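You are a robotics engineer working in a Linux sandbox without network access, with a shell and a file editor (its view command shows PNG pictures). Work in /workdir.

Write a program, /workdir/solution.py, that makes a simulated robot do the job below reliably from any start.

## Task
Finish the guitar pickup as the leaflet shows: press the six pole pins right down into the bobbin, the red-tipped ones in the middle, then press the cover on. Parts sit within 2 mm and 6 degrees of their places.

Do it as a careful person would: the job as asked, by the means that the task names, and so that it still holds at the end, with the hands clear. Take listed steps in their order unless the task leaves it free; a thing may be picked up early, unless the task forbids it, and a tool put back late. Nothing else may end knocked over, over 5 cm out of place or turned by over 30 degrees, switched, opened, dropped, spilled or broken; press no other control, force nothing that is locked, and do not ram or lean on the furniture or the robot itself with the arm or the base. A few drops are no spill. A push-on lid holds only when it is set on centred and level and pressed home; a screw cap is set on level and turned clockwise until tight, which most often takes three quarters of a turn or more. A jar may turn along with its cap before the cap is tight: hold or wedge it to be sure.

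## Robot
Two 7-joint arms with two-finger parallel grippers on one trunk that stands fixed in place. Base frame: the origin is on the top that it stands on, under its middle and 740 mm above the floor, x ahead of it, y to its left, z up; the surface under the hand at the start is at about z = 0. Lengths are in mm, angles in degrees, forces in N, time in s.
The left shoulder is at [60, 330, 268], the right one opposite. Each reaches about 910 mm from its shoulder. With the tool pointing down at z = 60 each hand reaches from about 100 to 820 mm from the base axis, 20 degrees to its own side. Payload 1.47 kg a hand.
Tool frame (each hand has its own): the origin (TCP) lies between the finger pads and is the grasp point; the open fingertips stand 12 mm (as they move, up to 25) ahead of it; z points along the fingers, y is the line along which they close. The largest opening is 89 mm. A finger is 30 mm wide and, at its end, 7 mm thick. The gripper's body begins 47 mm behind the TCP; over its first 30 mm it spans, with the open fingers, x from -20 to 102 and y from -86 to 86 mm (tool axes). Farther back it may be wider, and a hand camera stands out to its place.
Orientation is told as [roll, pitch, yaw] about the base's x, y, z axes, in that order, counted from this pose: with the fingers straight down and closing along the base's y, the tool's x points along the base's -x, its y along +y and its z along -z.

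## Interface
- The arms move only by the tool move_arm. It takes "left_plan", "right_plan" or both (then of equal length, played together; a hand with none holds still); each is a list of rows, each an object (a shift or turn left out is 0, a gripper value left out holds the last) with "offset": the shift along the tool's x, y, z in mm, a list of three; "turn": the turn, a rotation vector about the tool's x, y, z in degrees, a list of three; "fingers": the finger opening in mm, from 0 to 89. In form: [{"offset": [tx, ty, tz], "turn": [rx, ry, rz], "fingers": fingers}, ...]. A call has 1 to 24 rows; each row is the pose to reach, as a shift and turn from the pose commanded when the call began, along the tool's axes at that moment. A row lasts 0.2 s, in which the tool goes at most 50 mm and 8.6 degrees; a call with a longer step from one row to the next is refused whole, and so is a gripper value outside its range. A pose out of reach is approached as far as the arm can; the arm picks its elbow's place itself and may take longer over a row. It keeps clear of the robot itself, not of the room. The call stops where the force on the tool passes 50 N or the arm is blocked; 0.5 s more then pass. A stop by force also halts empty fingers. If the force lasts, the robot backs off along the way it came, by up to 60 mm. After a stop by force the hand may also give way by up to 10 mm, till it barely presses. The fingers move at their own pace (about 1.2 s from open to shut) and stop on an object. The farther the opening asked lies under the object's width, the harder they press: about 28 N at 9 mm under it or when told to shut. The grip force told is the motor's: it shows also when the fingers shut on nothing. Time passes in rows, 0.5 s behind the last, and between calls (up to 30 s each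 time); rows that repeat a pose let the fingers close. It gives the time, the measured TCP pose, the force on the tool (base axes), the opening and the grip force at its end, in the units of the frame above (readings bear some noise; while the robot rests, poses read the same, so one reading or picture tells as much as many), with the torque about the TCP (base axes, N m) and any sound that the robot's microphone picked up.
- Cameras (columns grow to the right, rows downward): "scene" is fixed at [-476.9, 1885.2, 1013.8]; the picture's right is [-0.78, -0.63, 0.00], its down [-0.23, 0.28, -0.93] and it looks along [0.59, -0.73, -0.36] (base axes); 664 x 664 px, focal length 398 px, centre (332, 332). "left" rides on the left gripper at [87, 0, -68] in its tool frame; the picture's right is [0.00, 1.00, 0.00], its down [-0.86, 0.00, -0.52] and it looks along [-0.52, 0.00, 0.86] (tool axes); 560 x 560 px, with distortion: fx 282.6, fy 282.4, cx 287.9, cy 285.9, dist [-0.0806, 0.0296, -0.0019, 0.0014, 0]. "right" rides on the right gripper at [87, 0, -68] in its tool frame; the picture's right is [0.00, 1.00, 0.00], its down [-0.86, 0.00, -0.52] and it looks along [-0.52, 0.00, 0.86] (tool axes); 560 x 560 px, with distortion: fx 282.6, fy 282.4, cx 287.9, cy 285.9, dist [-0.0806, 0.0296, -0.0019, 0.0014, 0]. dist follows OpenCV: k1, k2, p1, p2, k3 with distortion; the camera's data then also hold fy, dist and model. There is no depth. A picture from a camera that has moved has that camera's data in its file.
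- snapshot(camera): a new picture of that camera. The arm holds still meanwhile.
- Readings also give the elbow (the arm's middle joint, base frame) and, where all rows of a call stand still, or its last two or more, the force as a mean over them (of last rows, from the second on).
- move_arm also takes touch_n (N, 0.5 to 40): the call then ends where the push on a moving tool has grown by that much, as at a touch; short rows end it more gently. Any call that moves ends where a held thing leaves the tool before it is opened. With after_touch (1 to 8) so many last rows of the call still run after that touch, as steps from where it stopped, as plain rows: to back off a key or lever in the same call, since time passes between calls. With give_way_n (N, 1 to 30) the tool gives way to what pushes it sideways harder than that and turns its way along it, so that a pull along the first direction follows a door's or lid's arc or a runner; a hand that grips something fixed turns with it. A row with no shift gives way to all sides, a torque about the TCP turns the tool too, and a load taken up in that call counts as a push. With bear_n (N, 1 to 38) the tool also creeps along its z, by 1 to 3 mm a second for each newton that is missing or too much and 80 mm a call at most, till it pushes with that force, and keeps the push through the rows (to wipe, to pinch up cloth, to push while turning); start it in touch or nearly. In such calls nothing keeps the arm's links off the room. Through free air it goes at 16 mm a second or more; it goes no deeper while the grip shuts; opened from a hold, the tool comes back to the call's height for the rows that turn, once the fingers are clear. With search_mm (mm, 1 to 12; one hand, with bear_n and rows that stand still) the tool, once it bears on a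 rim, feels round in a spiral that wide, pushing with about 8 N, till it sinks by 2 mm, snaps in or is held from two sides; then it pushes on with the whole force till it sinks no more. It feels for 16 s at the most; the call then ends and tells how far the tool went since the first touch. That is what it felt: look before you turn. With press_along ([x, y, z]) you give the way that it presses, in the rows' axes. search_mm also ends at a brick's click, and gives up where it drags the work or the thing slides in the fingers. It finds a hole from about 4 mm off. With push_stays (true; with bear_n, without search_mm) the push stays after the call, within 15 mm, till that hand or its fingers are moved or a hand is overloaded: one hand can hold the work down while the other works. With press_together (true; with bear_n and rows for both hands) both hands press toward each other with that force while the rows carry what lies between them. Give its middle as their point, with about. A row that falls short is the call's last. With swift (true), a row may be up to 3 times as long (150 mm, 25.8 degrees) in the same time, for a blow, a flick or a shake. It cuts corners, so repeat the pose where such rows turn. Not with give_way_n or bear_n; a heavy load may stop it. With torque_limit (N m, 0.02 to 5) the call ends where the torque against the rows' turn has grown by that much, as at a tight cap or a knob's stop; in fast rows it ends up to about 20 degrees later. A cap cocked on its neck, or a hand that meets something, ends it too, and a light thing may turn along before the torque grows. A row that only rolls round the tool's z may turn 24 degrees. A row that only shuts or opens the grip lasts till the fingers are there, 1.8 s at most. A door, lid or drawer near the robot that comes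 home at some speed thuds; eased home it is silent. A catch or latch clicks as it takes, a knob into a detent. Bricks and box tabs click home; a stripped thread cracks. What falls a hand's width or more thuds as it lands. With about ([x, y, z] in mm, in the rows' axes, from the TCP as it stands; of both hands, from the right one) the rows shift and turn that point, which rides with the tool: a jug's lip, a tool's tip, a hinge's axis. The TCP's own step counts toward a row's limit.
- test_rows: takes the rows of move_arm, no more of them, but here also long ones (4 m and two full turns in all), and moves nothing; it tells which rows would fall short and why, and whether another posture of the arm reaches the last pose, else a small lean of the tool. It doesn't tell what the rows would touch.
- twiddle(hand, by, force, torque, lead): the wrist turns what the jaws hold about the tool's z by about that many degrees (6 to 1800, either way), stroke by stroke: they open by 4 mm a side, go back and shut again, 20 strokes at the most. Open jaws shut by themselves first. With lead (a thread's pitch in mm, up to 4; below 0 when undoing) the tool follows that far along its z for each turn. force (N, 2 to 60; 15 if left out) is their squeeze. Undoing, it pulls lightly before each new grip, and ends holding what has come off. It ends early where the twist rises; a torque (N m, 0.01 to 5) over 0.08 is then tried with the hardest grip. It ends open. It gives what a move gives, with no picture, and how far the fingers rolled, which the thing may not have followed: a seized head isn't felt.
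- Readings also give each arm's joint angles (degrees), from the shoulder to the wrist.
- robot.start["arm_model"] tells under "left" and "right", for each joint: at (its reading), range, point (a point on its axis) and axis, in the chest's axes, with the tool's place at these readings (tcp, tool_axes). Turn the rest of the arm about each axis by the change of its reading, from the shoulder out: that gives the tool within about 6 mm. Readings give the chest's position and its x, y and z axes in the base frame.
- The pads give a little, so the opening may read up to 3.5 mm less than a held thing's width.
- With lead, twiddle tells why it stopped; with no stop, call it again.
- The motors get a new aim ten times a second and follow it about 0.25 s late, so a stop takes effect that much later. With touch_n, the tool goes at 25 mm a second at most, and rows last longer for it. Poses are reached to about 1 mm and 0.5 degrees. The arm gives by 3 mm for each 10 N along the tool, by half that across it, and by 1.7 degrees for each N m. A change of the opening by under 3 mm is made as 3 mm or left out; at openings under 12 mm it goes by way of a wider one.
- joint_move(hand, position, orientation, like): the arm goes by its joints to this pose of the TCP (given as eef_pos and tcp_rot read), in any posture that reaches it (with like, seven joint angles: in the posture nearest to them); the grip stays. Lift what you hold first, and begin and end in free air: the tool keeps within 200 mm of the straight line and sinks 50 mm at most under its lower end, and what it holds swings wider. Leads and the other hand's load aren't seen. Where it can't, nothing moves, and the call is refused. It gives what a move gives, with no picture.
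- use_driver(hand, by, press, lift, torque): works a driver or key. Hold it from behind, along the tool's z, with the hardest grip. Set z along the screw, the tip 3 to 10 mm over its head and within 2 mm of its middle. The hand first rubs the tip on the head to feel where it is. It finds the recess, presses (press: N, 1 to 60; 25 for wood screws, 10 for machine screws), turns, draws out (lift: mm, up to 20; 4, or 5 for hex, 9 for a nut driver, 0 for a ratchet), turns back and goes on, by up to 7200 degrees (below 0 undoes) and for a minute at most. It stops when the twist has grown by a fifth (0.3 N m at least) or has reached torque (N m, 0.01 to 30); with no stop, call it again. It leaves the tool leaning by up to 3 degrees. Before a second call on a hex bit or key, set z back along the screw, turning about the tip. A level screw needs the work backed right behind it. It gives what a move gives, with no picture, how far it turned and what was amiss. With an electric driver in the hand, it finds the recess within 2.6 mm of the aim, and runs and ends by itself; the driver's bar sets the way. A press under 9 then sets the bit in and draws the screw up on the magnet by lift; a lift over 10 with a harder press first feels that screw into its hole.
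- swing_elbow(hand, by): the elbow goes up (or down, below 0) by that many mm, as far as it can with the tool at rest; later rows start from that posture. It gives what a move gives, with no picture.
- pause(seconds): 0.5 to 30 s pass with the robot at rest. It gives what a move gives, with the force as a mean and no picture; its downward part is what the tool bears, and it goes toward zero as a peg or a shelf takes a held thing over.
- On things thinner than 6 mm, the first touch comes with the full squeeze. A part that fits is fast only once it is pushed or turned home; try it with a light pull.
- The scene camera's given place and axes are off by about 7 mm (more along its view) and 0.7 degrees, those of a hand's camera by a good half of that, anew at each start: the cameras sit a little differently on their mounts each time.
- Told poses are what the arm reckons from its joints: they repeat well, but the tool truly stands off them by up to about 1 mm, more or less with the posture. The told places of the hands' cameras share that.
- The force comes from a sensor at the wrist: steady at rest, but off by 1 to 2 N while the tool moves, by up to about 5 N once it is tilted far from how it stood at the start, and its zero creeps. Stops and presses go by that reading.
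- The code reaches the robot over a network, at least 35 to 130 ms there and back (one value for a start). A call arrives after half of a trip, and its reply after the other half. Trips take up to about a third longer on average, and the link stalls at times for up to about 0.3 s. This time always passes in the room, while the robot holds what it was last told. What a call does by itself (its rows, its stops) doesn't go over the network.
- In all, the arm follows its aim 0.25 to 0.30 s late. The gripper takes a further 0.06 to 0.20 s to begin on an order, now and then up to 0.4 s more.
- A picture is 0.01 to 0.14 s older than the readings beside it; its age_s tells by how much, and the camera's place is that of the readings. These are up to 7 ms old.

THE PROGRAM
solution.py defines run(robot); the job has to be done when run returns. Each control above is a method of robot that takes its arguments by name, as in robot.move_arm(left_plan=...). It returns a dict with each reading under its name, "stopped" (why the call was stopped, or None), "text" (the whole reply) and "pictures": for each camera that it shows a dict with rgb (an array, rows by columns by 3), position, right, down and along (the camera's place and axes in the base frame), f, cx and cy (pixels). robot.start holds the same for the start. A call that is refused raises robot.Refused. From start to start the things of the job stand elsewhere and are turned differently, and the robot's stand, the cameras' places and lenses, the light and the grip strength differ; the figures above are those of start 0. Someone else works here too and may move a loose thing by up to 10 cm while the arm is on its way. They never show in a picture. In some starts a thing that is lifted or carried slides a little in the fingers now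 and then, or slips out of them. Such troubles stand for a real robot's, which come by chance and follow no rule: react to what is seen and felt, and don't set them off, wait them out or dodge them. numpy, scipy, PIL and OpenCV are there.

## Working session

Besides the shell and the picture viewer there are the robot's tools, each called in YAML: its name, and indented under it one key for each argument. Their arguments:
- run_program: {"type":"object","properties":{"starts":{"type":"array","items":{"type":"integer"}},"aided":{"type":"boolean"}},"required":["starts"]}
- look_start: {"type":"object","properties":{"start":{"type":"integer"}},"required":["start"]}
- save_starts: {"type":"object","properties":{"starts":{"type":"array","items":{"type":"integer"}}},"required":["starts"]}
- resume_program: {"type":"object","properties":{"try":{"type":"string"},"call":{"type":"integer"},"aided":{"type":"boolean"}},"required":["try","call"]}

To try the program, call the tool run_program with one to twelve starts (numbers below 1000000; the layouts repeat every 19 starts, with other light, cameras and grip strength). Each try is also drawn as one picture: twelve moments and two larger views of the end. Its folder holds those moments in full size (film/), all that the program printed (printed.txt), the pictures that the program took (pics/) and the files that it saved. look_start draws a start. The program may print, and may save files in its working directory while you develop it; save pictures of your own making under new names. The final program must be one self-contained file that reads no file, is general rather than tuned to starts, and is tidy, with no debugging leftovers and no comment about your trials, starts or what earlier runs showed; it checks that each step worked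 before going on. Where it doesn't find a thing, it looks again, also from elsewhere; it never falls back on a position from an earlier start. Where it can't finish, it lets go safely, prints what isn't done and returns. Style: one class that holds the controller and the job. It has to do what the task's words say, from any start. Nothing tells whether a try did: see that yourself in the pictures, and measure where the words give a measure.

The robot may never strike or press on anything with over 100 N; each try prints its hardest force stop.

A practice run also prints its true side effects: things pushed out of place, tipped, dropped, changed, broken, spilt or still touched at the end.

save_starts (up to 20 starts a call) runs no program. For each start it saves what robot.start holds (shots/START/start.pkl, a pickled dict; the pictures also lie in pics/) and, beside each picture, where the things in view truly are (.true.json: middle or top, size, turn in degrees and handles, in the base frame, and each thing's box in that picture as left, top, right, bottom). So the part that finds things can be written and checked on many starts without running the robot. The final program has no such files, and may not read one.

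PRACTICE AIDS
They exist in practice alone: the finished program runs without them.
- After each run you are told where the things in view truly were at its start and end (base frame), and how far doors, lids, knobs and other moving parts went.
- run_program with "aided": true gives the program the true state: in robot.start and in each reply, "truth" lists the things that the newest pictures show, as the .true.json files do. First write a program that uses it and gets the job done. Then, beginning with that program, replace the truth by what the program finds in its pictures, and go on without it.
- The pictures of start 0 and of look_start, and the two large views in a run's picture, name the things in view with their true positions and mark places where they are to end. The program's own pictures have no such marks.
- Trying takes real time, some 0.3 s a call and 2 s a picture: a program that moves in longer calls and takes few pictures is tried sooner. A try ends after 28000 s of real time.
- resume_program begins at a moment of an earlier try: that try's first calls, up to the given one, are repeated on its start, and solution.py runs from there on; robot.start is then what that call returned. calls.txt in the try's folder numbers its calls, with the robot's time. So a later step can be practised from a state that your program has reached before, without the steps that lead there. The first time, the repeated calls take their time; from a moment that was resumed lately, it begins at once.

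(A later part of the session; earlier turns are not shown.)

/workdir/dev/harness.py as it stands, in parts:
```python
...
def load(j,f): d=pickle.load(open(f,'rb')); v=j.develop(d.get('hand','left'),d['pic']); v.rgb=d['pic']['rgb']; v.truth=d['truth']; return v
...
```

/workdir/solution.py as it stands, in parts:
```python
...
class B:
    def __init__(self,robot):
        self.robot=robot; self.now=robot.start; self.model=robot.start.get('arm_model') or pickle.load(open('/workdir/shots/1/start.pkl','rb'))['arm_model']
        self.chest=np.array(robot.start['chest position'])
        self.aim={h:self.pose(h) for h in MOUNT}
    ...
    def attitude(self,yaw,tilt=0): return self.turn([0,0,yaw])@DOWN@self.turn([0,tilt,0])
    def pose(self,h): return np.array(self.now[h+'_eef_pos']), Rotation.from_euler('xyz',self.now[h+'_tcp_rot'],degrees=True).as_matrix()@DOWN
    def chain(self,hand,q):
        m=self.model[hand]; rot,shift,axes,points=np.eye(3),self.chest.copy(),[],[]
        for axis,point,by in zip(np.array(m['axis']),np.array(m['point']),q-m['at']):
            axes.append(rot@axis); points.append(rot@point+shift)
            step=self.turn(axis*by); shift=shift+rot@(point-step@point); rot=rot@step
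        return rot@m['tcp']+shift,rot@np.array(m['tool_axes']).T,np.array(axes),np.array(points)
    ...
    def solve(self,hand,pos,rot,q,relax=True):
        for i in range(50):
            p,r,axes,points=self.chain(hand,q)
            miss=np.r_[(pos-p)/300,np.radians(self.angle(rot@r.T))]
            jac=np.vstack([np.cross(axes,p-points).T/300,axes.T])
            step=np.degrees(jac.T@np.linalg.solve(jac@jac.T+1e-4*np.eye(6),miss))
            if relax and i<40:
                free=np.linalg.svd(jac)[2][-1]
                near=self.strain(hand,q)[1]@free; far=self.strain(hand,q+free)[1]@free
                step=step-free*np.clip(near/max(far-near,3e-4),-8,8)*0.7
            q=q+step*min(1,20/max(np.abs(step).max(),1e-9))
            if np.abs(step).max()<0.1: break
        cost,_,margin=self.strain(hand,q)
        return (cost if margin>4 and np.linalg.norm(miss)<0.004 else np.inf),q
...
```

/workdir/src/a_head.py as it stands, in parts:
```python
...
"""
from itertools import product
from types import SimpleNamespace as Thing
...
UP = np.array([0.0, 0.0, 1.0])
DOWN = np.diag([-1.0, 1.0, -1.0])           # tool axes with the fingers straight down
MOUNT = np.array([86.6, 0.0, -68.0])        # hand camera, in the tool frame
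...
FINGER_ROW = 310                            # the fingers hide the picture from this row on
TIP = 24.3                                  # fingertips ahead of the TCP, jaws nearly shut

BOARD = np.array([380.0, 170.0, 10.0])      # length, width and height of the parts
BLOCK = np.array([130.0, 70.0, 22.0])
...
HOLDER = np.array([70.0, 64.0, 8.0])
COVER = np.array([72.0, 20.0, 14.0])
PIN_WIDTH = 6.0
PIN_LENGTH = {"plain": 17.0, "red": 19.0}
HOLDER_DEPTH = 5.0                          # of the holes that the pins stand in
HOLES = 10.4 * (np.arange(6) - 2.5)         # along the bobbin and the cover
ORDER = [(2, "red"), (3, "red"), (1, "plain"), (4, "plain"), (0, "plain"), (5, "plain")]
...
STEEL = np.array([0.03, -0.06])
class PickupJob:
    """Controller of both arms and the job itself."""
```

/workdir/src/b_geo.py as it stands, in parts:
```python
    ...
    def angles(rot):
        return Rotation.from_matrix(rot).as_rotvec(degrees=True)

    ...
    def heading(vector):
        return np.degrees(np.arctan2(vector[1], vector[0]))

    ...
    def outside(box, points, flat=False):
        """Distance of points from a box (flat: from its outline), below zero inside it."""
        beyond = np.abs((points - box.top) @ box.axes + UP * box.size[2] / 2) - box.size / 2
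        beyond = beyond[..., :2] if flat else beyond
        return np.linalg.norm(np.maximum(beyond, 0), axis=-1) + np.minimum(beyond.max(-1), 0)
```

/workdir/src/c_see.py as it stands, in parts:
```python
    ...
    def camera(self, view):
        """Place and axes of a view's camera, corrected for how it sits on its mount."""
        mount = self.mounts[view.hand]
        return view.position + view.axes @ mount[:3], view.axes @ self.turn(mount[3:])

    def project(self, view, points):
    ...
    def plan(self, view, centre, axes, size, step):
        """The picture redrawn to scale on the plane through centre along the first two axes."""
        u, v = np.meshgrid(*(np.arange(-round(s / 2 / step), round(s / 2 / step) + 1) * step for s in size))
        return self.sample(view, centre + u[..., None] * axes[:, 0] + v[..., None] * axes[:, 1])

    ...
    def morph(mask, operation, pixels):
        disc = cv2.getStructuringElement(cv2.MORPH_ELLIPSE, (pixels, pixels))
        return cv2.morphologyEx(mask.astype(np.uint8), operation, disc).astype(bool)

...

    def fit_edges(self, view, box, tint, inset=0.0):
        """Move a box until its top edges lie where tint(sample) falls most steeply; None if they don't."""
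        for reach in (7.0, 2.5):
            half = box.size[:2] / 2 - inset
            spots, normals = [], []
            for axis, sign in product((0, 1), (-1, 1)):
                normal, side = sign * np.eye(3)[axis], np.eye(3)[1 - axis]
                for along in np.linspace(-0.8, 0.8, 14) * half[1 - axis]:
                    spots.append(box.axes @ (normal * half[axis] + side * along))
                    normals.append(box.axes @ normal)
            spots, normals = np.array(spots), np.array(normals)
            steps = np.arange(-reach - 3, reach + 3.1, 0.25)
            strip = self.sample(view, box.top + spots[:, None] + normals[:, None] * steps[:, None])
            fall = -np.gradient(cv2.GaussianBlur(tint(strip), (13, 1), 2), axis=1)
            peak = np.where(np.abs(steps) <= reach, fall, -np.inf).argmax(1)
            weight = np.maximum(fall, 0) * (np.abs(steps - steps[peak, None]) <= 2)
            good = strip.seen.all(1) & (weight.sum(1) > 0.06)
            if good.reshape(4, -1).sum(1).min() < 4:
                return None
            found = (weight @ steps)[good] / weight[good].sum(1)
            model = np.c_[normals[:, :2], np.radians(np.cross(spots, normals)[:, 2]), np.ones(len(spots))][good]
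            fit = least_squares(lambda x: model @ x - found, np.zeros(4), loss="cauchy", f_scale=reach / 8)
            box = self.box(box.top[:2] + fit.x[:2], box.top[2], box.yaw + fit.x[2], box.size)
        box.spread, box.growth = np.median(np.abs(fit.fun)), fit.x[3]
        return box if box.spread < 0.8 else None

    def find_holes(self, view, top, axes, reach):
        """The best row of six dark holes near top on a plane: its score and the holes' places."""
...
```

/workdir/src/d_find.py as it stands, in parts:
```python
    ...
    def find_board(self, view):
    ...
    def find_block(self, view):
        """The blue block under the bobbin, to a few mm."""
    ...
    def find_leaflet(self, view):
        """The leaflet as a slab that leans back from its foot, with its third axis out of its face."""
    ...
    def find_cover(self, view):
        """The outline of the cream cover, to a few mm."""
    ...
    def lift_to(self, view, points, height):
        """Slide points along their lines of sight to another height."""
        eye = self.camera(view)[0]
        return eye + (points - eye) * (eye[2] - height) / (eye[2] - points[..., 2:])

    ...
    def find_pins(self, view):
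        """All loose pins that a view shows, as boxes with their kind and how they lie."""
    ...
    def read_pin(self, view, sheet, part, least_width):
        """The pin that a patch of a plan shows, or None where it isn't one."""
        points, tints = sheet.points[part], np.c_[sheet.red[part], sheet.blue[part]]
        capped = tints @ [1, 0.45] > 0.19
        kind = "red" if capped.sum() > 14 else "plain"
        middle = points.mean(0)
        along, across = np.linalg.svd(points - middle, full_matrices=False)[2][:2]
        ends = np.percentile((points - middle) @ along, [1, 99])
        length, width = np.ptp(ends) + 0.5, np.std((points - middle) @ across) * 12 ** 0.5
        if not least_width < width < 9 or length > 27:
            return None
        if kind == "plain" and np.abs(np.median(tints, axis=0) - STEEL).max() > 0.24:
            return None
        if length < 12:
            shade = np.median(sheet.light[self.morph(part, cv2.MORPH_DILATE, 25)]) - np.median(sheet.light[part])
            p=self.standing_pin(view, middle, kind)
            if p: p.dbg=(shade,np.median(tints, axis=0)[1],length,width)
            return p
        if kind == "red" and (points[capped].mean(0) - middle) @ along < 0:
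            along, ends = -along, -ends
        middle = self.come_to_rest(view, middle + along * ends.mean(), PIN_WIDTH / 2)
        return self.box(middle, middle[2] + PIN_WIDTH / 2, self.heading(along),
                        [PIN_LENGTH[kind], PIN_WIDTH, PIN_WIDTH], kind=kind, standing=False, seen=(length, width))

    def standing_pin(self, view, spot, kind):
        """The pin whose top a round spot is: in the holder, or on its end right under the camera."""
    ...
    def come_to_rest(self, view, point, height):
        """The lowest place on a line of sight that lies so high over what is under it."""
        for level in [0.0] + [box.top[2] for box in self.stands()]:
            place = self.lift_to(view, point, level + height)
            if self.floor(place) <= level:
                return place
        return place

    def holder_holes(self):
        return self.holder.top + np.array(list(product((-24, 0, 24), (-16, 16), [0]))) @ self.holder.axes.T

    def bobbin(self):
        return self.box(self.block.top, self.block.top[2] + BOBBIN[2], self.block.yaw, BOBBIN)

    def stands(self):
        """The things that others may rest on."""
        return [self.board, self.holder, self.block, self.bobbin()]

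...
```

```bash
cd /workdir/src; python3 - <<'EOF'
s=open('d_find.py').read()
a=s.index('        if kind == "plain" and np.abs(np.median'); b=s.index('        if kind == "red" and (points')
s=s[:a]+'''        if length < 12:
            shade = np.median(sheet.light[self.morph(part, cv2.MORPH_DILATE, 25)]) - np.median(sheet.light[part])
            empty_hole = kind == "plain" and shade > 0.48
            return None if empty_hole else self.standing_pin(view, middle, kind)
        if capped.all() or np.abs(np.median(tints[~capped], axis=0) - STEEL).max() > 0.19:
            return None
'''+s[b:]
s=s.replace(", seen=(length, width))",")")
open('d_find.py','w').write(s)
s=open('c_see.py').read()
s=s.replace("np.ones(len(spots))][good]","(spots * normals).sum(1) / 50][good]")
s=s.replace("""        box.spread, box.growth = np.median(np.abs(fit.fun)), fit.x[3]
        return box if box.spread < 0.8 else None""","""        box.scale = 1 + fit.x[3] / 50
        return box if np.median(np.abs(fit.fun)) < 0.8 else None""")
s=s.replace("def fit_edges(self, view, box, tint, inset=0.0):","def fit_edges(self, view, box, tint, inset=0.25):")
open('c_see.py','w').write(s)
s=open('a_head.py').read()
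s=s.replace('''TIP = 24.3 ''','''SAFE = 110.0                                # height of the fingertips on the way between places
LEAN = 68.0                                 # tilt of the hand that takes a lying pin by its end
LEAN_YAW = 80.0                             # where it leans to: left, over the bare table
PARK = {"left": ([300, 540, 300], 60), "right": ([300, -540, 300], -60)}
TIP = 24.3 ''')
s+='''    def __init__(self, robot):
        self.robot, self.now = robot, robot.start
        self.model = robot.start["arm_model"]
        self.chest = np.array(robot.start["chest position"])
        self.mounts = {hand: np.zeros(6) for hand in PARK}
        self.casts = {hand: np.zeros(2, np.float32) for hand in PARK}
        self.calibrated, self.parked = set(), set()
        self.board = self.holder = self.block = self.cover = self.leaflet = None
        self.shapes = {}
        self.held = None
        self.pins_set = self.pins_home = 0
        self.cover_home = False

'''
open('a_head.py','w').write(s)
EOF
cat > e_arm.py <<'EOF'
    # ------------------------------------------------------------------ the arms' reach and room

    def chain(self, hand, joints):
        """Tool place, tool axes, joint axes and joint places for these joint angles."""
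        model = self.model[hand]
        rot, shift, axes, points = np.eye(3), self.chest, [], []
        for axis, point, by in zip(np.array(model["axis"]), np.array(model["point"]), joints - model["at"]):
            axes.append(rot @ axis)
            points.append(rot @ point + shift)
            step = self.turn(axis * by)
            shift, rot = shift + rot @ (point - step @ point), rot @ step
        return rot @ model["tcp"] + shift, rot @ np.array(model["tool_axes"]).T, np.array(axes), np.array(points)

    def strain(self, hand, joints):
        """How awkward a posture is, the slope of that, and its least room to a joint limit."""
        low, high = np.array(self.model[hand]["range"]).T
        excess = np.maximum(0, joints - high + 22) - np.maximum(0, low + 22 - joints)
        weight = np.array([0, 0, 1 / 60, 0, 1 / 200, 0, 0]) ** 2
        return (excess @ excess / 64 + weight @ joints ** 2, excess / 64 + weight * joints,
                min((joints - low).min(), (high - joints).min()))

    def solve(self, hand, position, rot, joints):
        """Inverse kinematics that spends the spare joint on keeping off the limits."""
        for count in range(50):
            reached, axes_now, axes, points = self.chain(hand, joints)
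            miss = np.r_[(position - reached) / 300, np.radians(self.angles(rot @ axes_now.T))]
            jacobian = np.vstack([np.cross(axes, reached - points).T / 300, axes.T])
            step = np.degrees(jacobian.T @ np.linalg.solve(jacobian @ jacobian.T + 1e-4 * np.eye(6), miss))
            if count < 40:
                spare = np.linalg.svd(jacobian)[2][-1]
                near, far = (self.strain(hand, q)[1] @ spare for q in (joints, joints + spare))
                step -= 0.7 * spare * np.clip(near / max(far - near, 3e-4), -8, 8)
            joints = joints + step * min(1, 20 / max(np.abs(step).max(), 1e-9))
            if np.abs(step).max() < 0.1:
                break
        strain, _, room = self.strain(hand, joints)
        return strain if room > 4 and np.linalg.norm(miss) < 0.004 else np.inf, joints

    def posture(self, hand, position, rot):
        """The strain (infinite if out of reach) and joint angles of an easy posture for a pose."""
        side = 1 if hand == "left" else -1
        bearing = -side * self.heading(position - 247 * rot[:, 2] - self.chest - self.model[hand]["point"][0])
        roll = (bearing + side * (self.heading(rot[:, 1]) - 90)) % 360 - 180
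        best = (np.inf, None)
        for swing in (0, -50, 50):
            start = np.array([bearing - swing, 0, swing, 130, 0, 50, roll])
            best = min(best, self.solve(hand, position, rot, start), key=lambda found: found[0])
            if best[0] < 2:
                break
        return best

    @staticmethod
    def fingertip(opening):
        """How far the fingertips stand ahead of the TCP; they swing back as the jaws open."""
        return TIP - 63 + np.sqrt(63 ** 2 - max(opening / 2 - 7.5, 0) ** 2)

    def hand_shape(self, opening):
        """Points on the surface of the hand, in the tool frame."""
        key = round(opening)
        if key not in self.shapes:
            tip, pad = self.fingertip(key), key / 2
            fingers = [((-15, pad, tip - 32), (15, pad + 7.2, tip), 3),
                       ((-8.5, pad + 7.2, tip - 32), (8.5, pad + 13.5, tip - 7.5), 4),
                       ((-15, pad, -47), (15, pad + 28, tip - 32), 10)]
            body = [((-20, 0, -77), (102, 86, -47), 20), ((-35, 0, -110), (115, 45, -77), 25),
                    ((-50, 0, -290), (50, 50, -110), 40)]
            half = []
            for low, high, step in fingers + body:
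                grid = np.array(list(product(*(np.linspace(a, b, int((b - a) / step) + 2) for a, b in zip(low, high)))))
                half.append(grid[((grid == low) | (grid == high)).any(1)])
            self.shapes[key] = np.vstack([np.vstack(half), np.vstack(half) * [1, -1, 1]])
        return self.shapes[key]

    def room(self, position, rot, opening, boxes):
        """The least distance between the hand and some boxes."""
        points = position + self.hand_shape(opening) @ rot.T
        return min((self.outside(box, points).min() for box in boxes if box), default=np.inf)

    def obstacles(self, floor, pins=()):
        """All that rises over a floor; every hole of the holder counts as taken."""
        rack = [self.box(hole, hole[2] - HOLDER_DEPTH + PIN_LENGTH["red"], self.holder.yaw, [6.5, 6.5, 14])
                for hole in self.holder_holes()]
        boxes = [*self.stands(), *rack, *pins, self.cover, self.leaflet]
        return [box for box in boxes if box and box.top[2] > floor + 1]

    # ------------------------------------------------------------------ moving

    def pose(self, hand):
        rot = Rotation.from_euler("xyz", self.now[hand + "_tcp_rot"], degrees=True).as_matrix()
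        return np.array(self.now[hand + "_eef_pos"]), rot @ DOWN

    def opening(self, hand):
        return self.now[hand + "_opening"]

    def check_hold(self):
        if self.held and abs(self.opening(self.held.hand) - self.held.width) > 3:
            name, self.held = self.held.name, None
            raise RuntimeError(f"the {name} left the fingers")

    def send(self, hand, rows, **options):
        """Run some rows; whether they were stopped early."""
        self.now = self.robot.move_arm(**{hand + "_plan": rows}, **options)
        if self.held and "held thing left" in (self.now["stopped"] or ""):
            self.now = self.robot.pause(seconds=0.6)
        self.check_hold()
        return bool(self.now["stopped"])

    def go(self, hand, position, rot=None, step=35.0, **options):
        """Move the tool along a straight line; whether it was stopped on the way."""
        while True:
            here, axes = self.pose(hand)
            shift = (position - here) @ axes
            twist = np.zeros(3) if rot is None else self.angles(axes.T @ rot)
            count = int(max(np.linalg.norm(shift) / step, np.linalg.norm(twist) / 7)) + 1
            rows = [{"offset": (shift * (i + 1) / count).tolist(), "turn": (twist * (i + 1) / count).tolist()}
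                    for i in range(min(count, 23))]
            stopped = self.send(hand, rows + rows[-1:], **options)
            if stopped or count <= 23:
                return stopped
            if np.linalg.norm(self.pose(hand)[0] - here) < step and np.linalg.norm(twist) < 7:
                raise RuntimeError("the arm doesn't get there")

    def settle(self, hand, position, rot):
        """Work off the small sideways error that a move leaves."""
        for _ in range(4):
            if np.linalg.norm((self.pose(hand)[0] - position)[:2]) < 0.35:
                break
            self.go(hand, position, rot)

    def grip(self, hand, opening):
        if abs(self.opening(hand) - opening) > 1.2:
            self.send(hand, [{"fingers": float(opening)}])

    def bear(self, hand, force, rows, **options):
        """Push straight down with a force, giving way to the sides."""
        down = (-UP @ self.pose(hand)[1]).tolist()
        self.send(hand, [{}] * rows, bear_n=force, press_along=down, **(options or {"give_way_n": 1}))

    def lowest(self, position, rot):
        return (position + self.hand_shape(14) @ rot.T)[:, 2].min()

    def raised(self, position, rot, height=SAFE):
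        return position + UP * max(0.0, height - self.lowest(position, rot))

    def lift(self, hand):
        here, rot = self.pose(hand)
        if self.lowest(here, rot) < SAFE - 5:
            self.go(hand, self.raised(here, rot), step=20)

    def swing(self, hand, position, rot, joints):
        self.now = self.robot.joint_move(
            hand=hand, position=np.asarray(position, float).tolist(), like=joints.tolist(),
            orientation=Rotation.from_matrix(rot @ DOWN).as_euler("xyz", degrees=True).tolist())
        self.check_hold()
        if np.linalg.norm(self.pose(hand)[0] - position) > 6:
            raise RuntimeError("the arm was stopped on its way")

    def way_is_free(self, hand, start, end):
        poses = [self.chain(hand, start + (end - start) * share)[:2] for share in np.linspace(0.1, 0.9, 9)]
        return all(self.lowest(*pose) > 80 and self.room(*pose, 30, [self.leaflet]) > 8 for pose in poses)

    def travel(self, hand, position, rot):
        """Go by the joints to a pose in free air, with the other arm out of the way."""
        for other in sorted(set(PARK) - self.parked - {hand}):
            self.park(other)
        self.parked.discard(hand)
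        self.cross(hand, position, rot)

    def cross(self, hand, position, rot):
        self.lift(hand)
        strain, joints = self.posture(hand, position, rot)
        if strain == np.inf:
            raise RuntimeError("a pose is out of reach")
        if not self.way_is_free(hand, np.array(self.now[hand + "_joint angles"]), joints):
            for place, axes in (self.pose(hand), (position, rot)):
                high = np.array([min(place[0], 300), place[1], 300])
                strain, between = self.posture(hand, high, axes)
                if strain < np.inf and place[2] < 280:
                    self.swing(hand, high, axes, between)
        self.swing(hand, position, rot, joints)

    def park(self, hand):
        position, yaw = PARK[hand]
        self.cross(hand, np.array(position, float), self.attitude(yaw))
        self.parked.add(hand)

    def descend(self, hand, position, rot, gap):
        """Come down to a pose that is gap under where the hand stops, feeling for surprises."""
        hover = position + UP * gap
        self.go(hand, self.raised(hover, rot, 78), rot)
        if self.go(hand, hover, rot, step=5, touch_n=6):
            raise RuntimeError("something is in the way of the hand")
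        self.settle(hand, hover, rot)

    def feel(self, hand, position, force=2.0):
        """Creep to a place; how far over it the hand touched something (None if it didn't)."""
        if self.go(hand, position, step=1.2, touch_n=force):
            return self.pose(hand)[0][2] - position[2]
        return None

EOF
cat > f_look.py <<'EOF'
    # ------------------------------------------------------------------ looking

    def look(self, hand, place, height, yaws=(), tilt=8.0):
        """A picture with the camera at a height over a place; None if the hand can't get there."""
        side = 1 if hand == "left" else -1
        for yaw in [*yaws, *(side * np.array([0, 30, 60, -30, 90, 180, 135, -60, -90]))]:
            rot = self.attitude(yaw, tilt)
            position = np.array([place[0], place[1], height]) - rot @ MOUNT
            if self.room(position, rot, 30, [self.leaflet]) > 15 and self.posture(hand, position, rot)[0] < 5:
                self.travel(hand, position, rot)
                return self.develop(hand, self.robot.snapshot(camera=hand)["pictures"][hand])
        return None

    def overviews(self):
        """Pictures of the whole table, from one place after another."""
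        for place in ((240, -90), (240, -260), (260, 90), (330, -100), (170, -60)):
            view = self.look("left", place, 380)
            if view:
                yield view

    def survey(self):
        """Find the board, the block, the leaflet and the cover."""
        for view in self.overviews():
            board = self.find_board(view)
            self.board = board or self.board
            block = board and self.find_block(view)
            if block:
                break
        else:
            raise RuntimeError("the board and the bobbin are not to be seen")
        self.keep_block(block)
        if not self.leaflet:
            self.leaflet = self.find_leaflet(self.look("left", (200, self.board.top[1]), 380, tilt=-14) or view)
        self.calibrate("left")
        self.board = self.find_board(view) or self.board
        ends = [self.box(self.board.top + sign * self.board.axes @ [130, 10, 0], BOARD[2] + HOLDER[2],
                         self.board.yaw, HOLDER) for sign in (1, -1)]
        self.holder = max(ends, key=lambda end: np.median(self.plan(view, end.top, end.axes, (50, 50), 2).red))
        self.note_cover(view)
        self.measure_block()

    def note_cover(self, view):
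        cover = self.find_cover(view)
        self.cover = cover and self.box(cover.top, BOARD[2] + COVER[1], cover.yaw, [*cover.size[:2], 30])

    def keep_block(self, block):
        """Take a new pose of the block, keeping its ends named as they were."""
        old = self.block.yaw if self.block else 0.0
        self.block = self.box(block.top, block.top[2], old + (block.yaw - old + 90) % 180 - 90, BLOCK)

    def calibrate(self, hand):
        """Find how a hand's camera sits on its mount, from views of the block all round."""
        if hand in self.calibrated:
            return
        shots = [(0, 220, 10), (90, 260, 4), (180, 220, 10), (270, 240, 16), (45, 300, 0)]
        views = [self.look(hand, self.block.top, height, [yaw, yaw + 30, yaw - 30], tilt) for yaw, height, tilt in shots]
        corners = np.array(list(product((-0.5, 0.5), (-0.5, 0.5), [0]))) * BLOCK
        guess = np.r_[np.zeros(6), self.block.top[:2], self.block.yaw]

        def misfit(x):
            self.mounts[hand] = x[:6]
            points = np.array([*x[6:8], self.block.top[2]]) + corners @ self.turn(UP * x[8]).T
            errors = [(self.project(view, points) - pixels).ravel() / 0.4 for view, pixels in seen]
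            return np.concatenate([*errors, x[:3] / 3.5, x[3:6] / 0.35])

        self.mounts[hand] = np.zeros(6)
        for _ in range(2):
            seen = []
            for view in filter(None, views):
                block = self.find_block(view)
                block = block and self.fit_edges(view, block, self.steeliness)
                if block:
                    self.keep_block(block)
                    seen.append((view, self.project(view, block.top + block.scale * corners @ self.block.axes.T)))
            fit = least_squares(misfit, guess)
            self.mounts[hand] = fit.x[:6]
        if len(seen) < 4 or np.sqrt(np.mean(fit.fun ** 2)) > 1.8:
            self.mounts[hand] = np.zeros(6)
            raise RuntimeError("the views of the block don't agree")
        self.calibrated.add(hand)

    def measure_block(self, yaws=()):
        """Measure the block from straight above; the picture that it was measured in."""
        for height in (232, 232, 232, 232):
            view = self.look("left", self.block.top, height, yaws)
            block = view and self.find_block(view)
            if not block:
                block = next(filter(None, map(self.find_block, self.overviews())), None)
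            elif np.linalg.norm((block.top - self.camera(view)[0])[:2]) < 20:
                block = self.fit_edges(view, block, self.steeliness)
                if block:
                    self.keep_block(block)
                    return view
            if block:
                self.keep_block(block)
        raise RuntimeError("the block can't be measured")

    def hand_for(self, place):
        """The left hand where it reaches down to a place with ease, else the one that does it better."""
        def strain(hand):
            return min(self.posture(hand, np.array([place[0], place[1], 30]), self.attitude(yaw))[0] for yaw in (60, 240))
        hand = "left" if strain("left") < 3 else min(PARK, key=strain)
        self.calibrate(hand)
        return hand

    def free_spot(self):
        """A place on the bare table, left of the board, where parts are laid down to be taken anew."""
        rot = self.attitude(LEAN_YAW, LEAN)
        spots = [np.array([x, y, 0.0]) for y in (260, 300, 340, 380) for x in (345, 320)]

        def margin(spot):
            return min(self.outside(self.board, spot) - 60, self.room(spot + UP * 30, rot, 30, [self.leaflet]) - 30,
                       self.room(spot + UP * 30, self.attitude(LEAN_YAW), 30, [self.leaflet]) - 30, 0)
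        return max(spots, key=margin)

    def locate_pin(self, kind, first=None):
        """Look for a pin of that kind: the pin seen from close by, the other pins and the hand for it."""
        middle, spot = self.board.top, self.free_spot()
        places = [(self.holder.top, 270), (spot, 270), (self.block.top, 232),
                  *((middle + [x, y, 0], 300) for y in (120, -80, -260, 300) for x in (70, -70))]
        for place, height in ([(first, None)] if first is not None else []) + places:
            rough = [place]
            if height:
                view = self.look("left", place, height)
                if view and place is self.holder.top:
                    self.holder = self.fit_edges(view, self.holder, lambda strip: strip.red) or self.holder
                pins = [pin for pin in (self.find_pins(view) if view else []) if pin.kind == kind]
                rough = [pin.top for pin in sorted(pins, key=lambda pin: not pin.standing)]
            for top in rough:
                hand = self.hand_for(top)
                close = self.look(hand, top, top[2] + 170, [LEAN_YAW] if first is not None else [])
                pins = sorted(self.find_pins(close) if close else [], key=lambda pin: np.linalg.norm(pin.top - top))
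                if pins and pins[0].kind == kind and np.linalg.norm((pins[0].top - top)[:2]) < 25:
                    return pins[0], pins[1:], hand
        raise RuntimeError(f"no {kind} pin is to be seen")

EOF
cat > g_grasp.py <<'EOF'
    # ------------------------------------------------------------------ taking and laying down

    def grip_at(self, point, rot, opening, cost, **more):
        """A way to take something, with a point of the fingers (tool frame: contact) put at a place."""
        contact = more.pop("contact", [0, 0, self.fingertip(opening)])
        return Thing(position=point - rot @ contact, rot=rot, opening=opening, cost=cost, **more)

    def flat_grips(self, pin):
        """Ways to take a lying pin from above: by its sides or its ends, askew or off centre if need be."""
        length, floor = pin.size[0], pin.top - UP * (PIN_WIDTH - 1.3)
        for turned, width, depth, skews, reach in ((0, PIN_WIDTH, length, (0, -11, 11, -22, 22), 18),
                                                   (90, length, PIN_WIDTH, (0, -9, 9), 12)):
            for skew, play, slide, flip in product(skews, (7, 3.5), range(-reach, reach + 1, 3), (0, 180)):
                rot = self.attitude(pin.yaw + turned + skew + flip)
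                opening = width * np.cos(np.radians(skew)) + depth * np.sin(np.radians(abs(skew))) + play
                cost = 0.04 * abs(slide) + 0.05 * abs(skew) + turned / 150 + (7 - play) / 7
                yield self.grip_at(floor + slide * rot[:, 0], rot, opening, cost, width=width, skew=skew)

    def leaning_grips(self, pin):
        """Ways to take a lying pin by its upper end with the corners of the fingers."""
        for flip in (0,) if pin.kind == "red" else (0, 180):
            if abs((pin.yaw + flip - LEAN_YAW + 180) % 360 - 180) < 30:
                upward = self.turn(UP * (pin.yaw + flip))[:, 0]
                corner = pin.top + upward * (pin.size[0] / 2 - 5) - UP * (PIN_WIDTH - 1.3)
                yield self.grip_at(corner, self.attitude(pin.yaw + flip, LEAN), 14, 0, contact=[-15, 0, TIP],
                                   width=PIN_WIDTH, upward=upward)

    def upright_grips(self, pin):
        for yaw in (0, 90, 180, 270):
            yield self.grip_at(pin.top - UP * 6, self.attitude(pin.yaw + yaw), 14, 0, width=PIN_WIDTH)

    def best_grip(self, hand, grips, boxes, least):
        """The grip with the most room and the least cost that the arm can reach."""
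        grips = list(grips)
        near = [box for box in boxes if grips and self.outside(box, grips[0].position) < 300]
        for grip in grips:
            grip.room = self.room(grip.position, grip.rot, grip.opening, near)
        grips = sorted((grip for grip in grips if grip.room >= least), key=lambda grip: grip.cost - min(grip.room, 3))
        rated = []
        for grip in grips[:24]:
            strain = max(self.posture(hand, position, grip.rot)[0]
                         for position in (grip.position, self.raised(grip.position, grip.rot)))
            if strain < 1:
                return grip
            rated.append((strain / 4 + grip.cost - min(grip.room, 3), grip))
        rating, grip = min(rated, key=lambda pair: pair[0], default=(np.inf, None))
        return grip if rating < np.inf else None

    def take(self, hand, grip, name, to_floor):
        """Shut the fingers on a part; to_floor, they first feel for what it lies on. The TCP's pose then."""
        self.travel(hand, self.raised(grip.position, grip.rot), grip.rot)
        self.grip(hand, grip.opening)
        self.descend(hand, grip.position, grip.rot, 10)
        early = self.feel(hand, grip.position - UP * (3.0 if to_floor else 0.0))
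        if early is not None and early > (4.8 if to_floor else 2.0):
            raise RuntimeError(f"the fingers met something beside the {name}")
        self.send(hand, [{"fingers": max(0.0, grip.width - 10)}])
        self.send(hand, [{}])
        if abs(self.opening(hand) - grip.width) > 2.5:
            self.send(hand, [{"fingers": float(grip.opening)}])
            raise RuntimeError(f"the fingers didn't get the {name}")
        self.held = Thing(name=name, hand=hand, width=self.opening(hand))
        return self.pose(hand)

    def release(self, by):
        held, self.held = self.held, None
        self.send(held.hand, [{"fingers": min(89.0, held.width + by)}])

    def lay_down(self, yaws, tilt=0.0):
        """Lay the held part on the free spot; the place where it then lies."""
        hand, spot = self.held.hand, self.free_spot()
        for yaw in [*yaws, *(LEAN_YAW + np.array([0, 180, 90, -90]))]:
            rot = self.attitude(yaw, tilt)
            position = spot - rot @ self.held.middle
            position -= UP * self.lowest(position, rot)
            if self.room(position, rot, 30, [self.leaflet]) > 10 and max(
                    self.posture(hand, p, rot)[0] for p in (position, self.raised(position, rot))) < 6:
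                break
        self.travel(hand, self.raised(position, rot), rot)
        self.go(hand, position + UP * 32, rot)
        self.feel(hand, position - UP * 2)
        if self.held.name == "cover":
            self.bear(hand, 3, 5)
        self.release(9)
        self.go(hand, self.pose(hand)[0] + UP * 20, step=8)
        self.lift(hand)
        return spot

    def shove_block(self, hand, pin, others):
        """Slide the block a little, so that the fingers get at a pin that lies close to it."""
        block, plans = self.block, []
        for distance, yaw in product((18, 32), block.yaw + np.array([0, 90, 180, 270])):
            way = self.turn(UP * yaw)[:, 0]
            self.block = self.box(block.top + way * distance, block.top[2], block.yaw, BLOCK)
            rim = self.block.top + np.array(list(product(np.linspace(-0.5, 0.5, 27), np.linspace(-0.5, 0.5, 15), [0]))) \
                * BLOCK @ block.axes.T
            gap = min(self.outside(box, rim, flat=True).min() for box in filter(None, (self.holder, self.cover, pin, *others)))
            if gap > 2 and self.outside(self.board, self.block.top, flat=True) < -25:
                grip = self.best_grip(hand, self.flat_grips(pin), self.obstacles(pin.top[2] - PIN_WIDTH, others), 1.0)
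                if grip:
                    plans.append((grip.cost - min(grip.room, 3) + distance / 60, distance, yaw, way))
        self.block = block
        for _, distance, yaw, way in sorted(plans, key=lambda plan: plan[0]):
            behind = block.top - way * (np.abs(way @ block.axes) @ BLOCK / 2 + 11) - UP * 6.5
            grips = [self.grip_at(behind, self.attitude(yaw + side), 0, 0) for side in (90, -90)]
            push = self.best_grip("left", grips, self.obstacles(BOARD[2]), 2.0)
            if push:
                self.travel("left", self.raised(push.position, push.rot), push.rot)
                self.grip("left", 0)
                self.descend("left", push.position, push.rot, 0)
                self.go("left", push.position + way * (distance + 4), step=3, touch_n=20)
                self.go("left", self.pose("left")[0] - way * 4)
                self.measure_block()
                return True
        return False

EOF
cat > h_job.py <<'EOF'
    # ------------------------------------------------------------------ the pins

    def fetch_pin(self, kind):
        """Get a pin into the left hand so that it can be held upright, its red tip on top."""
        name, expected = kind + " pin", None
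        for _ in range(6):
            pin, others, hand = self.locate_pin(kind, expected)
            if pin.standing:
                boxes = [*self.stands(), *others, self.cover, self.leaflet]
                grip = self.best_grip(hand, self.upright_grips(pin), filter(None, boxes), 0.0)
                if not grip:
                    raise RuntimeError(f"there is no room to take the {name}")
                position, rot = self.take(hand, grip, name, to_floor=False)
                self.hold_pin(pin.top - UP * pin.size[2], UP, pin.size[2], position, rot, 0.0)
                if hand == "left":
                    return
                expected = self.lay_down([], LEAN)
                continue
            floor = pin.top[2] - PIN_WIDTH
            boxes = self.obstacles(floor, others)
            grip = hand == "left" and self.best_grip(hand, self.leaning_grips(pin), boxes, 5.0)
            if grip:
                position, rot = self.take(hand, grip, name, to_floor=True)
                end = pin.top - grip.upward * pin.size[0] / 2
                end[2] = self.lowest(position, rot) + PIN_WIDTH / 2
                self.hold_pin(end, grip.upward, pin.size[0], position, rot, LEAN - 90)
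                return
            grip = self.best_grip(hand, self.flat_grips(pin), boxes, 1.0)
            if not grip and self.shove_block(hand, pin, others):
                expected = pin.top
                continue
            grip = grip or self.best_grip(hand, self.flat_grips(pin), boxes, -1.5)
            if not grip:
                raise RuntimeError(f"there is no room to take the {name}")
            position, rot = self.take(hand, grip, name, to_floor=True)
            self.held.middle, self.held.lie = (pin.top - position) @ rot, 0.0
            yaw = LEAN_YAW + self.heading(rot[:, 1]) - 90 - pin.yaw - grip.skew
            expected = self.lay_down([yaw, yaw + 180] if kind == "plain" else [yaw, yaw + 20, yaw - 20])
        raise RuntimeError(f"the {name} doesn't come to lie so that it can be taken")

    def hold_pin(self, end, upward, length, position, rot, tilt):
        """Note where the held pin's lower end is, and at which tilt of the hand it stands upright."""
        self.held.end = (end - position) @ rot * [1, 0, 1]
        self.held.middle = self.held.end + length / 2 * upward @ rot
        self.held.tilt, self.held.lie = tilt, LEAN

    def hole(self, index):
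        return self.bobbin().top + HOLES[index] * self.block.axes[:, 0]

    def easiest(self, place, contact, turns, tilt=0.0):
        """The easiest of some yaws, counted from the bobbin's, to put a point of the left hand at a place."""
        def trouble(turn):
            rot = self.attitude(self.block.yaw + turn, tilt)
            position = place - rot @ contact
            strain = max(self.posture("left", p, rot)[0] for p in (position, self.raised(position, rot)))
            return strain + max(0, 20 - self.room(position, rot, 14, [self.leaflet])) - 0.3 * rot[1, 1]
        return min(turns, key=trouble)

    def come_over(self, target, contact, turns, tilt=0.0):
        """Measure the block and bring a point of the left hand high over target(); the pose to go down to."""
        turn = self.easiest(target(), contact, turns, tilt)
        self.measure_block([self.block.yaw + turn])
        turn = self.easiest(target(), contact, turns, tilt)
        rot = self.attitude(self.block.yaw + turn, tilt)
        position = target() - rot @ contact
        self.travel("left", self.raised(position, rot), rot)
        return position, rot

    def feed(self, position, rot, least, most, force):
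        """Lower the held part from a pose at the mouth of its seat; whether it went at least so far in."""
        def depth():
            return position[2] - self.pose("left")[0][2]

        self.descend("left", position, rot, 8)
        if self.feel("left", position - UP * most, 3.0) is None:
            return False
        if depth() < least:
            self.bear("left", force, 8)
            if depth() < 2.5:
                self.bear("left", 8, 4, search_mm=3.5)
                self.bear("left", force, 8)
            self.bear("left", 1, 4)
        return depth() >= least

    def set_pin(self, index, kind):
        """Fetch a pin and stand it in its hole."""
        self.fetch_pin(kind)
        turns = (90, -90) if self.held.tilt else (0, 180)
        for _ in range(2):
            position, rot = self.come_over(lambda: self.hole(index), self.held.end, turns, self.held.tilt)
            if self.feed(position, rot, 5.0, 16.0, 5):
                self.release(8)
                self.go("left", self.pose("left")[0] + UP * 20, step=8)
                return
        raise RuntimeError(f"the {kind} pin doesn't go into its hole")

    def press(self, target, home, opening, turns):
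        """Press with the fingertips at target() till the top is at the height home; whether a part was there."""
        self.lift("left")
        self.grip("left", opening)
        position, rot = self.come_over(lambda: np.array([*target()[:2], home]), [0, 0, TIP], turns)
        self.descend("left", position, rot, 18)
        if self.feel("left", position - UP * 1.2) is None:
            return False
        for force in (22, 30, 38):
            self.bear("left", force, 16)
            snapped, proud = "snap" in self.now["text"], self.pose("left")[0][2] - position[2]
            if proud < (1.2 if snapped else 0.3 if force > 22 else -np.inf):
                break
        self.bear("left", 1, 6)
        self.lift("left")
        if proud > 1.2:
            raise RuntimeError("a part doesn't go right down")
        return proud > -1.8

    def fit_pin(self):
        index, kind = ORDER[self.pins_home]
        if self.pins_set == self.pins_home:
            self.set_pin(index, kind)
            self.pins_set += 1
        beside = np.sign(HOLES[index]) * 2.5     # keeps the fingers off the pin's neighbour
        if not self.press(lambda: self.hole(index) + beside * self.block.axes[:, 0],
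                          self.block.top[2] + PIN_LENGTH[kind], 0, (90, -90)):
            self.pins_set -= 1
            raise RuntimeError(f"the {kind} pin isn't in its hole")
        self.pins_home += 1

    # ------------------------------------------------------------------ the cover

    def locate_cover(self, expected=None):
        """The cover seen from close by, with how it lies, and the hand for it."""
        rough = (cover and cover.top for cover in map(self.find_cover, self.overviews()))
        for top in chain([expected, self.cover and self.cover.top], rough):
            if top is not None:
                hand = self.hand_for(top)
                view = self.look(hand, top, 200)
                cover = view and self.find_cover(view)
                if cover and np.linalg.norm((cover.top - top)[:2]) > 20:
                    hand = self.hand_for(cover.top)
                    view = self.look(hand, cover.top, 200)
                    cover = view and self.find_cover(view)
                if cover:
                    return self.read_cover(view, cover), hand
        raise RuntimeError("the cover is not to be seen")

    def read_cover(self, view, outline):
        """How the cover lies: upright, inverted, on its side, askew over an edge, or on the bobbin."""
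        along, across = outline.axes.T[:2]
        middle = self.come_to_rest(view, outline.top, COVER[2])
        floors = [self.floor(middle + u * along + v * across) for u, v in product((-32, -4, 4, 32), (-4, 4))]
        floor = min(floors[2:6])
        if floor < max(floors) and floor < self.bobbin().top[2]:
            return self.box(middle, np.mean(floors) + COVER[2], outline.yaw, COVER, lie="askew")
        best = (0.6, "side", floor + COVER[1], None)
        for lie, level in (("upright", floor + COVER[2]), ("inverted", floor + 1.5), ("seated", COVER_HOME + 1)):
            score, holes = self.find_holes(view, self.lift_to(view, outline.top, level), outline.axes, 5)
            misfit = abs(np.polyfit(HOLES, holes @ along, 1)[0] - 1)
            if misfit < 0.03 and score > best[0]:
                best = (score, lie, max(level, floor + COVER[2]) if lie == "inverted" else level, holes)
        _, lie, top, holes = best
        if holes is None:
            lie = "side" if outline.size[1] < 19 else "askew"
            return self.box(self.lift_to(view, outline.top, top), top, outline.yaw, COVER, lie=lie)
        return self.box(holes.mean(0), top, self.heading(HOLES @ holes), COVER, lie=lie)

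    def closed_side(self, hand, cover):
        """The direction in which the face with the holes points, of a cover that lies on its side."""
        scores = []
        for sign in (1, -1):
            out = sign * cover.axes[:, 1]
            view = self.look(hand, cover.top + 85 * out, 190, [self.heading(-out)], tilt=-5)
            face = cover.top + out * COVER[2] / 2 - UP * COVER[1] / 2
            scores.append(view and self.find_holes(view, face, np.c_[cover.axes[:, 0], UP], 3)[0] or 0)
            if scores[-1] > 0.7:
                return out
        return cover.axes[:, 1] * (1 if scores[0] > scores[1] else -1)

    def cover_grips(self, cover):
        """Ways to take the cover by its long sides."""
        width = COVER[2] if cover.lie == "side" else COVER[1]
        for flip, slide, depth, play in product((0, 180), range(-24, 25, 8), (9, 6), (16, 8)):
            rot = self.attitude(cover.yaw + flip)
            cost = abs(slide) / 20 + (9 - depth) / 4 + (16 - play) / 16
            yield self.grip_at(cover.top + slide * rot[:, 0] - UP * depth, rot, width + play, cost, width=width)

    def rolling_grips(self, cover, ways):
        """Ways to take the cover by its ends, so that a lean of the hand turns one of these ways up."""
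        width = COVER[2] if cover.lie == "side" else COVER[1]
        for way, tilt in product(ways, (-14, 0)):
            corner = cover.top - way * width / 2 - UP * 10
            yield self.grip_at(corner, self.attitude(self.heading(-way), tilt), 84, (tilt + 14) / 14,
                               contact=[-14, 0, self.fingertip(COVER[0])], width=COVER[0])

    def fetch_cover(self):
        """Get the cover upright into the left hand, unless it sits on the bobbin."""
        expected = None
        for _ in range(6):
            cover, hand = self.locate_cover(expected)
            if cover.lie == "seated":
                return
            self.cover, grip = None, None
            boxes = self.obstacles(0)
            if hand == "left" and cover.lie in ("side", "inverted"):
                ways = [self.closed_side(hand, cover)] if cover.lie == "side" else [cover.axes[:, 1], -cover.axes[:, 1]]
                grip = self.best_grip(hand, self.rolling_grips(cover, ways), boxes, 2.0)
            rolling = bool(grip)
            grip = grip or self.best_grip(hand, self.cover_grips(cover), boxes, 0.5)
            if not grip:
                raise RuntimeError("there is no room to take the cover")
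            position, rot = self.take(hand, grip, "cover", to_floor=False)
            self.held.middle = (cover.top - position) @ rot * [1, 0, 1]
            self.held.lie = 0.0
            if hand == "left" and cover.lie == "upright":
                return
            expected = self.lay_down([LEAN_YAW], LEAN) if rolling else self.lay_down([LEAN_YAW + 90, LEAN_YAW - 90])
        raise RuntimeError("the cover doesn't come to lie upright")

    def fit_cover(self):
        self.fetch_cover()
        for attempt in range(3):
            if not self.held:
                break
            if attempt == 2:
                raise RuntimeError("the cover doesn't go over the bobbin")
            position, rot = self.come_over(lambda: self.bobbin().top, self.held.middle + UP * COVER[2], (0, 180))
            if self.feed(position, rot, 9.0, 14.0, 6):
                self.release(10)
        if not self.press(lambda: self.bobbin().top, COVER_HOME, 8, (0, 180)):
            raise RuntimeError("the cover isn't on the bobbin")
        self.cover_home = True

    # ------------------------------------------------------------------ the job

    def clear_hands(self):
        """Lift both hands and lay down what is still held."""
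        for hand in PARK:
            self.lift(hand)
        if self.held:
            self.lay_down([LEAN_YAW], self.held.lie)

    def run(self):
        for hand in PARK:
            self.go(hand, self.pose(hand)[0] + [-100, 0, 20])
        setbacks = []
        while not self.cover_home and len(setbacks) < 8:
            try:
                self.clear_hands()
                self.survey()
                while self.pins_home < len(ORDER):
                    self.fit_pin()
                    setbacks.clear()
                self.fit_cover()
            except (RuntimeError, self.robot.Refused) as trouble:
                setbacks.append(trouble)
                print(f"Looking again: {trouble}.")
        self.clear_hands()
        if not self.cover_home:
            print(f"Not done: {len(ORDER) - self.pins_home} pins and the cover are not pressed home.")


def run(robot):
    PickupJob(robot).run()
EOF
sed -i 's/^from itertools import product/from itertools import chain, product/; s/^PIN_WIDTH = 6.0/COVER_HOME = 48.5                           # height of its top when it is pressed on\nPIN_WIDTH = 6.0/' a_head.py
sed -i 's/def chain(self/def linkage(self/; s/self\.chain(/self.linkage(/' e_arm.py
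cat > z_debug.py <<'EOF'


# ---- development tracing
import pickle, time
np.set_printoptions(precision=1, suppress=True, linewidth=200)
class Traced(PickupJob):
    n = 0
    def log(self, *a):
        with open("trace.txt", "a") as f: print("%6.1f" % self.now["t"], *a, file=f)
    def state(self, hand, tag):
        l = self.now
        extra = [x for x in l["text"].split("\n") if x.startswith(("heard", "hand out")) or "reach" in x]
        self.log("   ", tag, hand[0], l[hand + "_eef_pos"], l[hand + "_tcp_rot"], "F", l[hand + "_contact_force"], "op", l[hand + "_opening"], (l["stopped"] or "")[:150], extra or "")
    def send(self, hand, rows, **o):
        try: return super().send(hand, rows, **o)
        finally: self.state(hand, "mv%d%s" % (len(rows), "".join(" %s=%s" % (k[:4], v) for k, v in {**o, **{k: v for k, v in rows[0].items() if k == "fingers"}}.items() if k != "press_along")))
    def swing(self, hand, position, rot, joints):
        try: return super().swing(hand, position, rot, joints)
        finally: self.state(hand, "swing")
    def develop(self, hand, picture):
        self.n += 1; self.log("pic", self.n)
        pickle.dump({"pic": dict(picture), "hand": hand, "truth": None, "world": {k: getattr(self, k) for k in ("mounts", "casts", "board", "holder", "block", "cover", "leaflet", "held")}}, open("p%03d.pkl" % self.n, "wb"))
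        return super().develop(hand, picture)
def brief(x):
    if isinstance(x, Thing): return "<" + " ".join("%s=%s" % (k, brief(v)) for k, v in vars(x).items() if k not in ("axes", "rot", "image", "focal", "dist", "centre", "size")) + ">"
    if isinstance(x, (tuple, list)): return "(" + ", ".join(map(brief, x)) + ")" if len(x) < 5 else "[%d]" % len(x)
    if isinstance(x, np.ndarray): return str(x) if x.ndim == 1 else "R"
    if isinstance(x, (float, np.floating)): return "%.1f" % x
    return "" if callable(x) or hasattr(x, "__next__") else str(x)
def traced(name):
    def call(self, *a, **k):
        try: r = getattr(PickupJob, name)(self, *a, **k)
        except Exception as e:
            self.log(name, "RAISED", e); raise
        self.log(name, brief([x for x in a if not isinstance(x, list)]), "->", brief(r), *([self.mounts[a[0]].round(2).tolist()] if name == "calibrate" else [brief(self.block)] if name == "measure_block" else []))
        return r
    setattr(Traced, name, call)
for name in "survey locate_pin best_grip take lay_down shove_block feel feed press fit_pin locate_cover closed_side fit_cover measure_block find_leaflet".split(): traced(name)
def run(robot):
    if "arm_model" not in robot.start: robot.start["arm_model"] = pickle.load(open("/workdir/shots/1/start.pkl", "rb"))["arm_model"]
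    job = Traced(robot); t = time.process_time()
    try: job.run()
    finally: job.log("END", job.mounts, "cpu", time.process_time() - t)
EOF
cat > /workdir/dev/build.sh <<'EOF'
#!/bin/sh
cd /workdir/src; if [ "$1" = final ]; then cat [a-y]_*.py > ../solution.py; else cat [a-z]_*.py > ../solution.py; fi; python3 -m py_compile ../solution.py; wc -l ../solution.py
EOF
chmod +x /workdir/dev/build.sh; /workdir/dev/build.sh
```

```text
1123 ../solution.py
```

run_program:
  starts: [1]
  aided: true

```text
start 1: the program ran to its end; ended at 734 s after 472 calls; force stops 0; side effects: none; picture: runs/015_start1/film.png
truly, at the start (base frame, mm): clamped pickup bobbin middle [248.0, -106.0, 29.0], turned -88.0 degrees; plain pole pin middle [228.0, 47.0, 22.0], turned -88.0 degrees; plain pole pin middle [229.0, -1.0, 22.0], turned -88.0 degrees; red-tipped pole pin middle [228.0, 23.0, 23.0], turned -88.0 degrees; red-tipped pole pin middle [261.0, 0.0, 23.0], turned -88.0 degrees; plain pole pin middle [329.0, 82.0, 13.0], turned -127.0 degrees; plain pole pin middle [260.0, 24.0, 22.0], turned -88.0 degrees; cream pickup cover middle [310.0, -219.0, 17.0], turned -142.0 degrees; pickup leaflet middle [547.0, -94.0, 133.0], turned -92.0 degrees; pickup board middle [258.0, -106.0, 9.0], turned -88.0 degrees
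truly, at the end (base frame, mm): clamped pickup bobbin middle [248.0, -106.0, 29.0], turned -88.0 degrees; plain pole pin middle [248.0, -91.0, 41.0], turned -110.0 degrees; plain pole pin middle [248.0, -80.0, 41.0], turned -112.0 degrees; red-tipped pole pin middle [248.0, -101.0, 42.0], turned -58.0 degrees; red-tipped pole pin middle [248.0, -111.0, 42.0], turned 137.0 degrees; plain pole pin middle [249.0, -132.0, 41.0], turned 166.0 degrees; plain pole pin middle [249.0, -122.0, 41.0], turned -89.0 degrees; cream pickup cover middle [248.0, -106.0, 41.0], turned -89.0 degrees; pickup board middle [258.0, -106.0, 9.0], turned -88.0 degrees; pickup leaflet middle [547.0, -94.0, 133.0], turned -92.0 degrees
Looking again: the red pin doesn't go into its hole.
Looking again: the red pin doesn't go into its hole.
```

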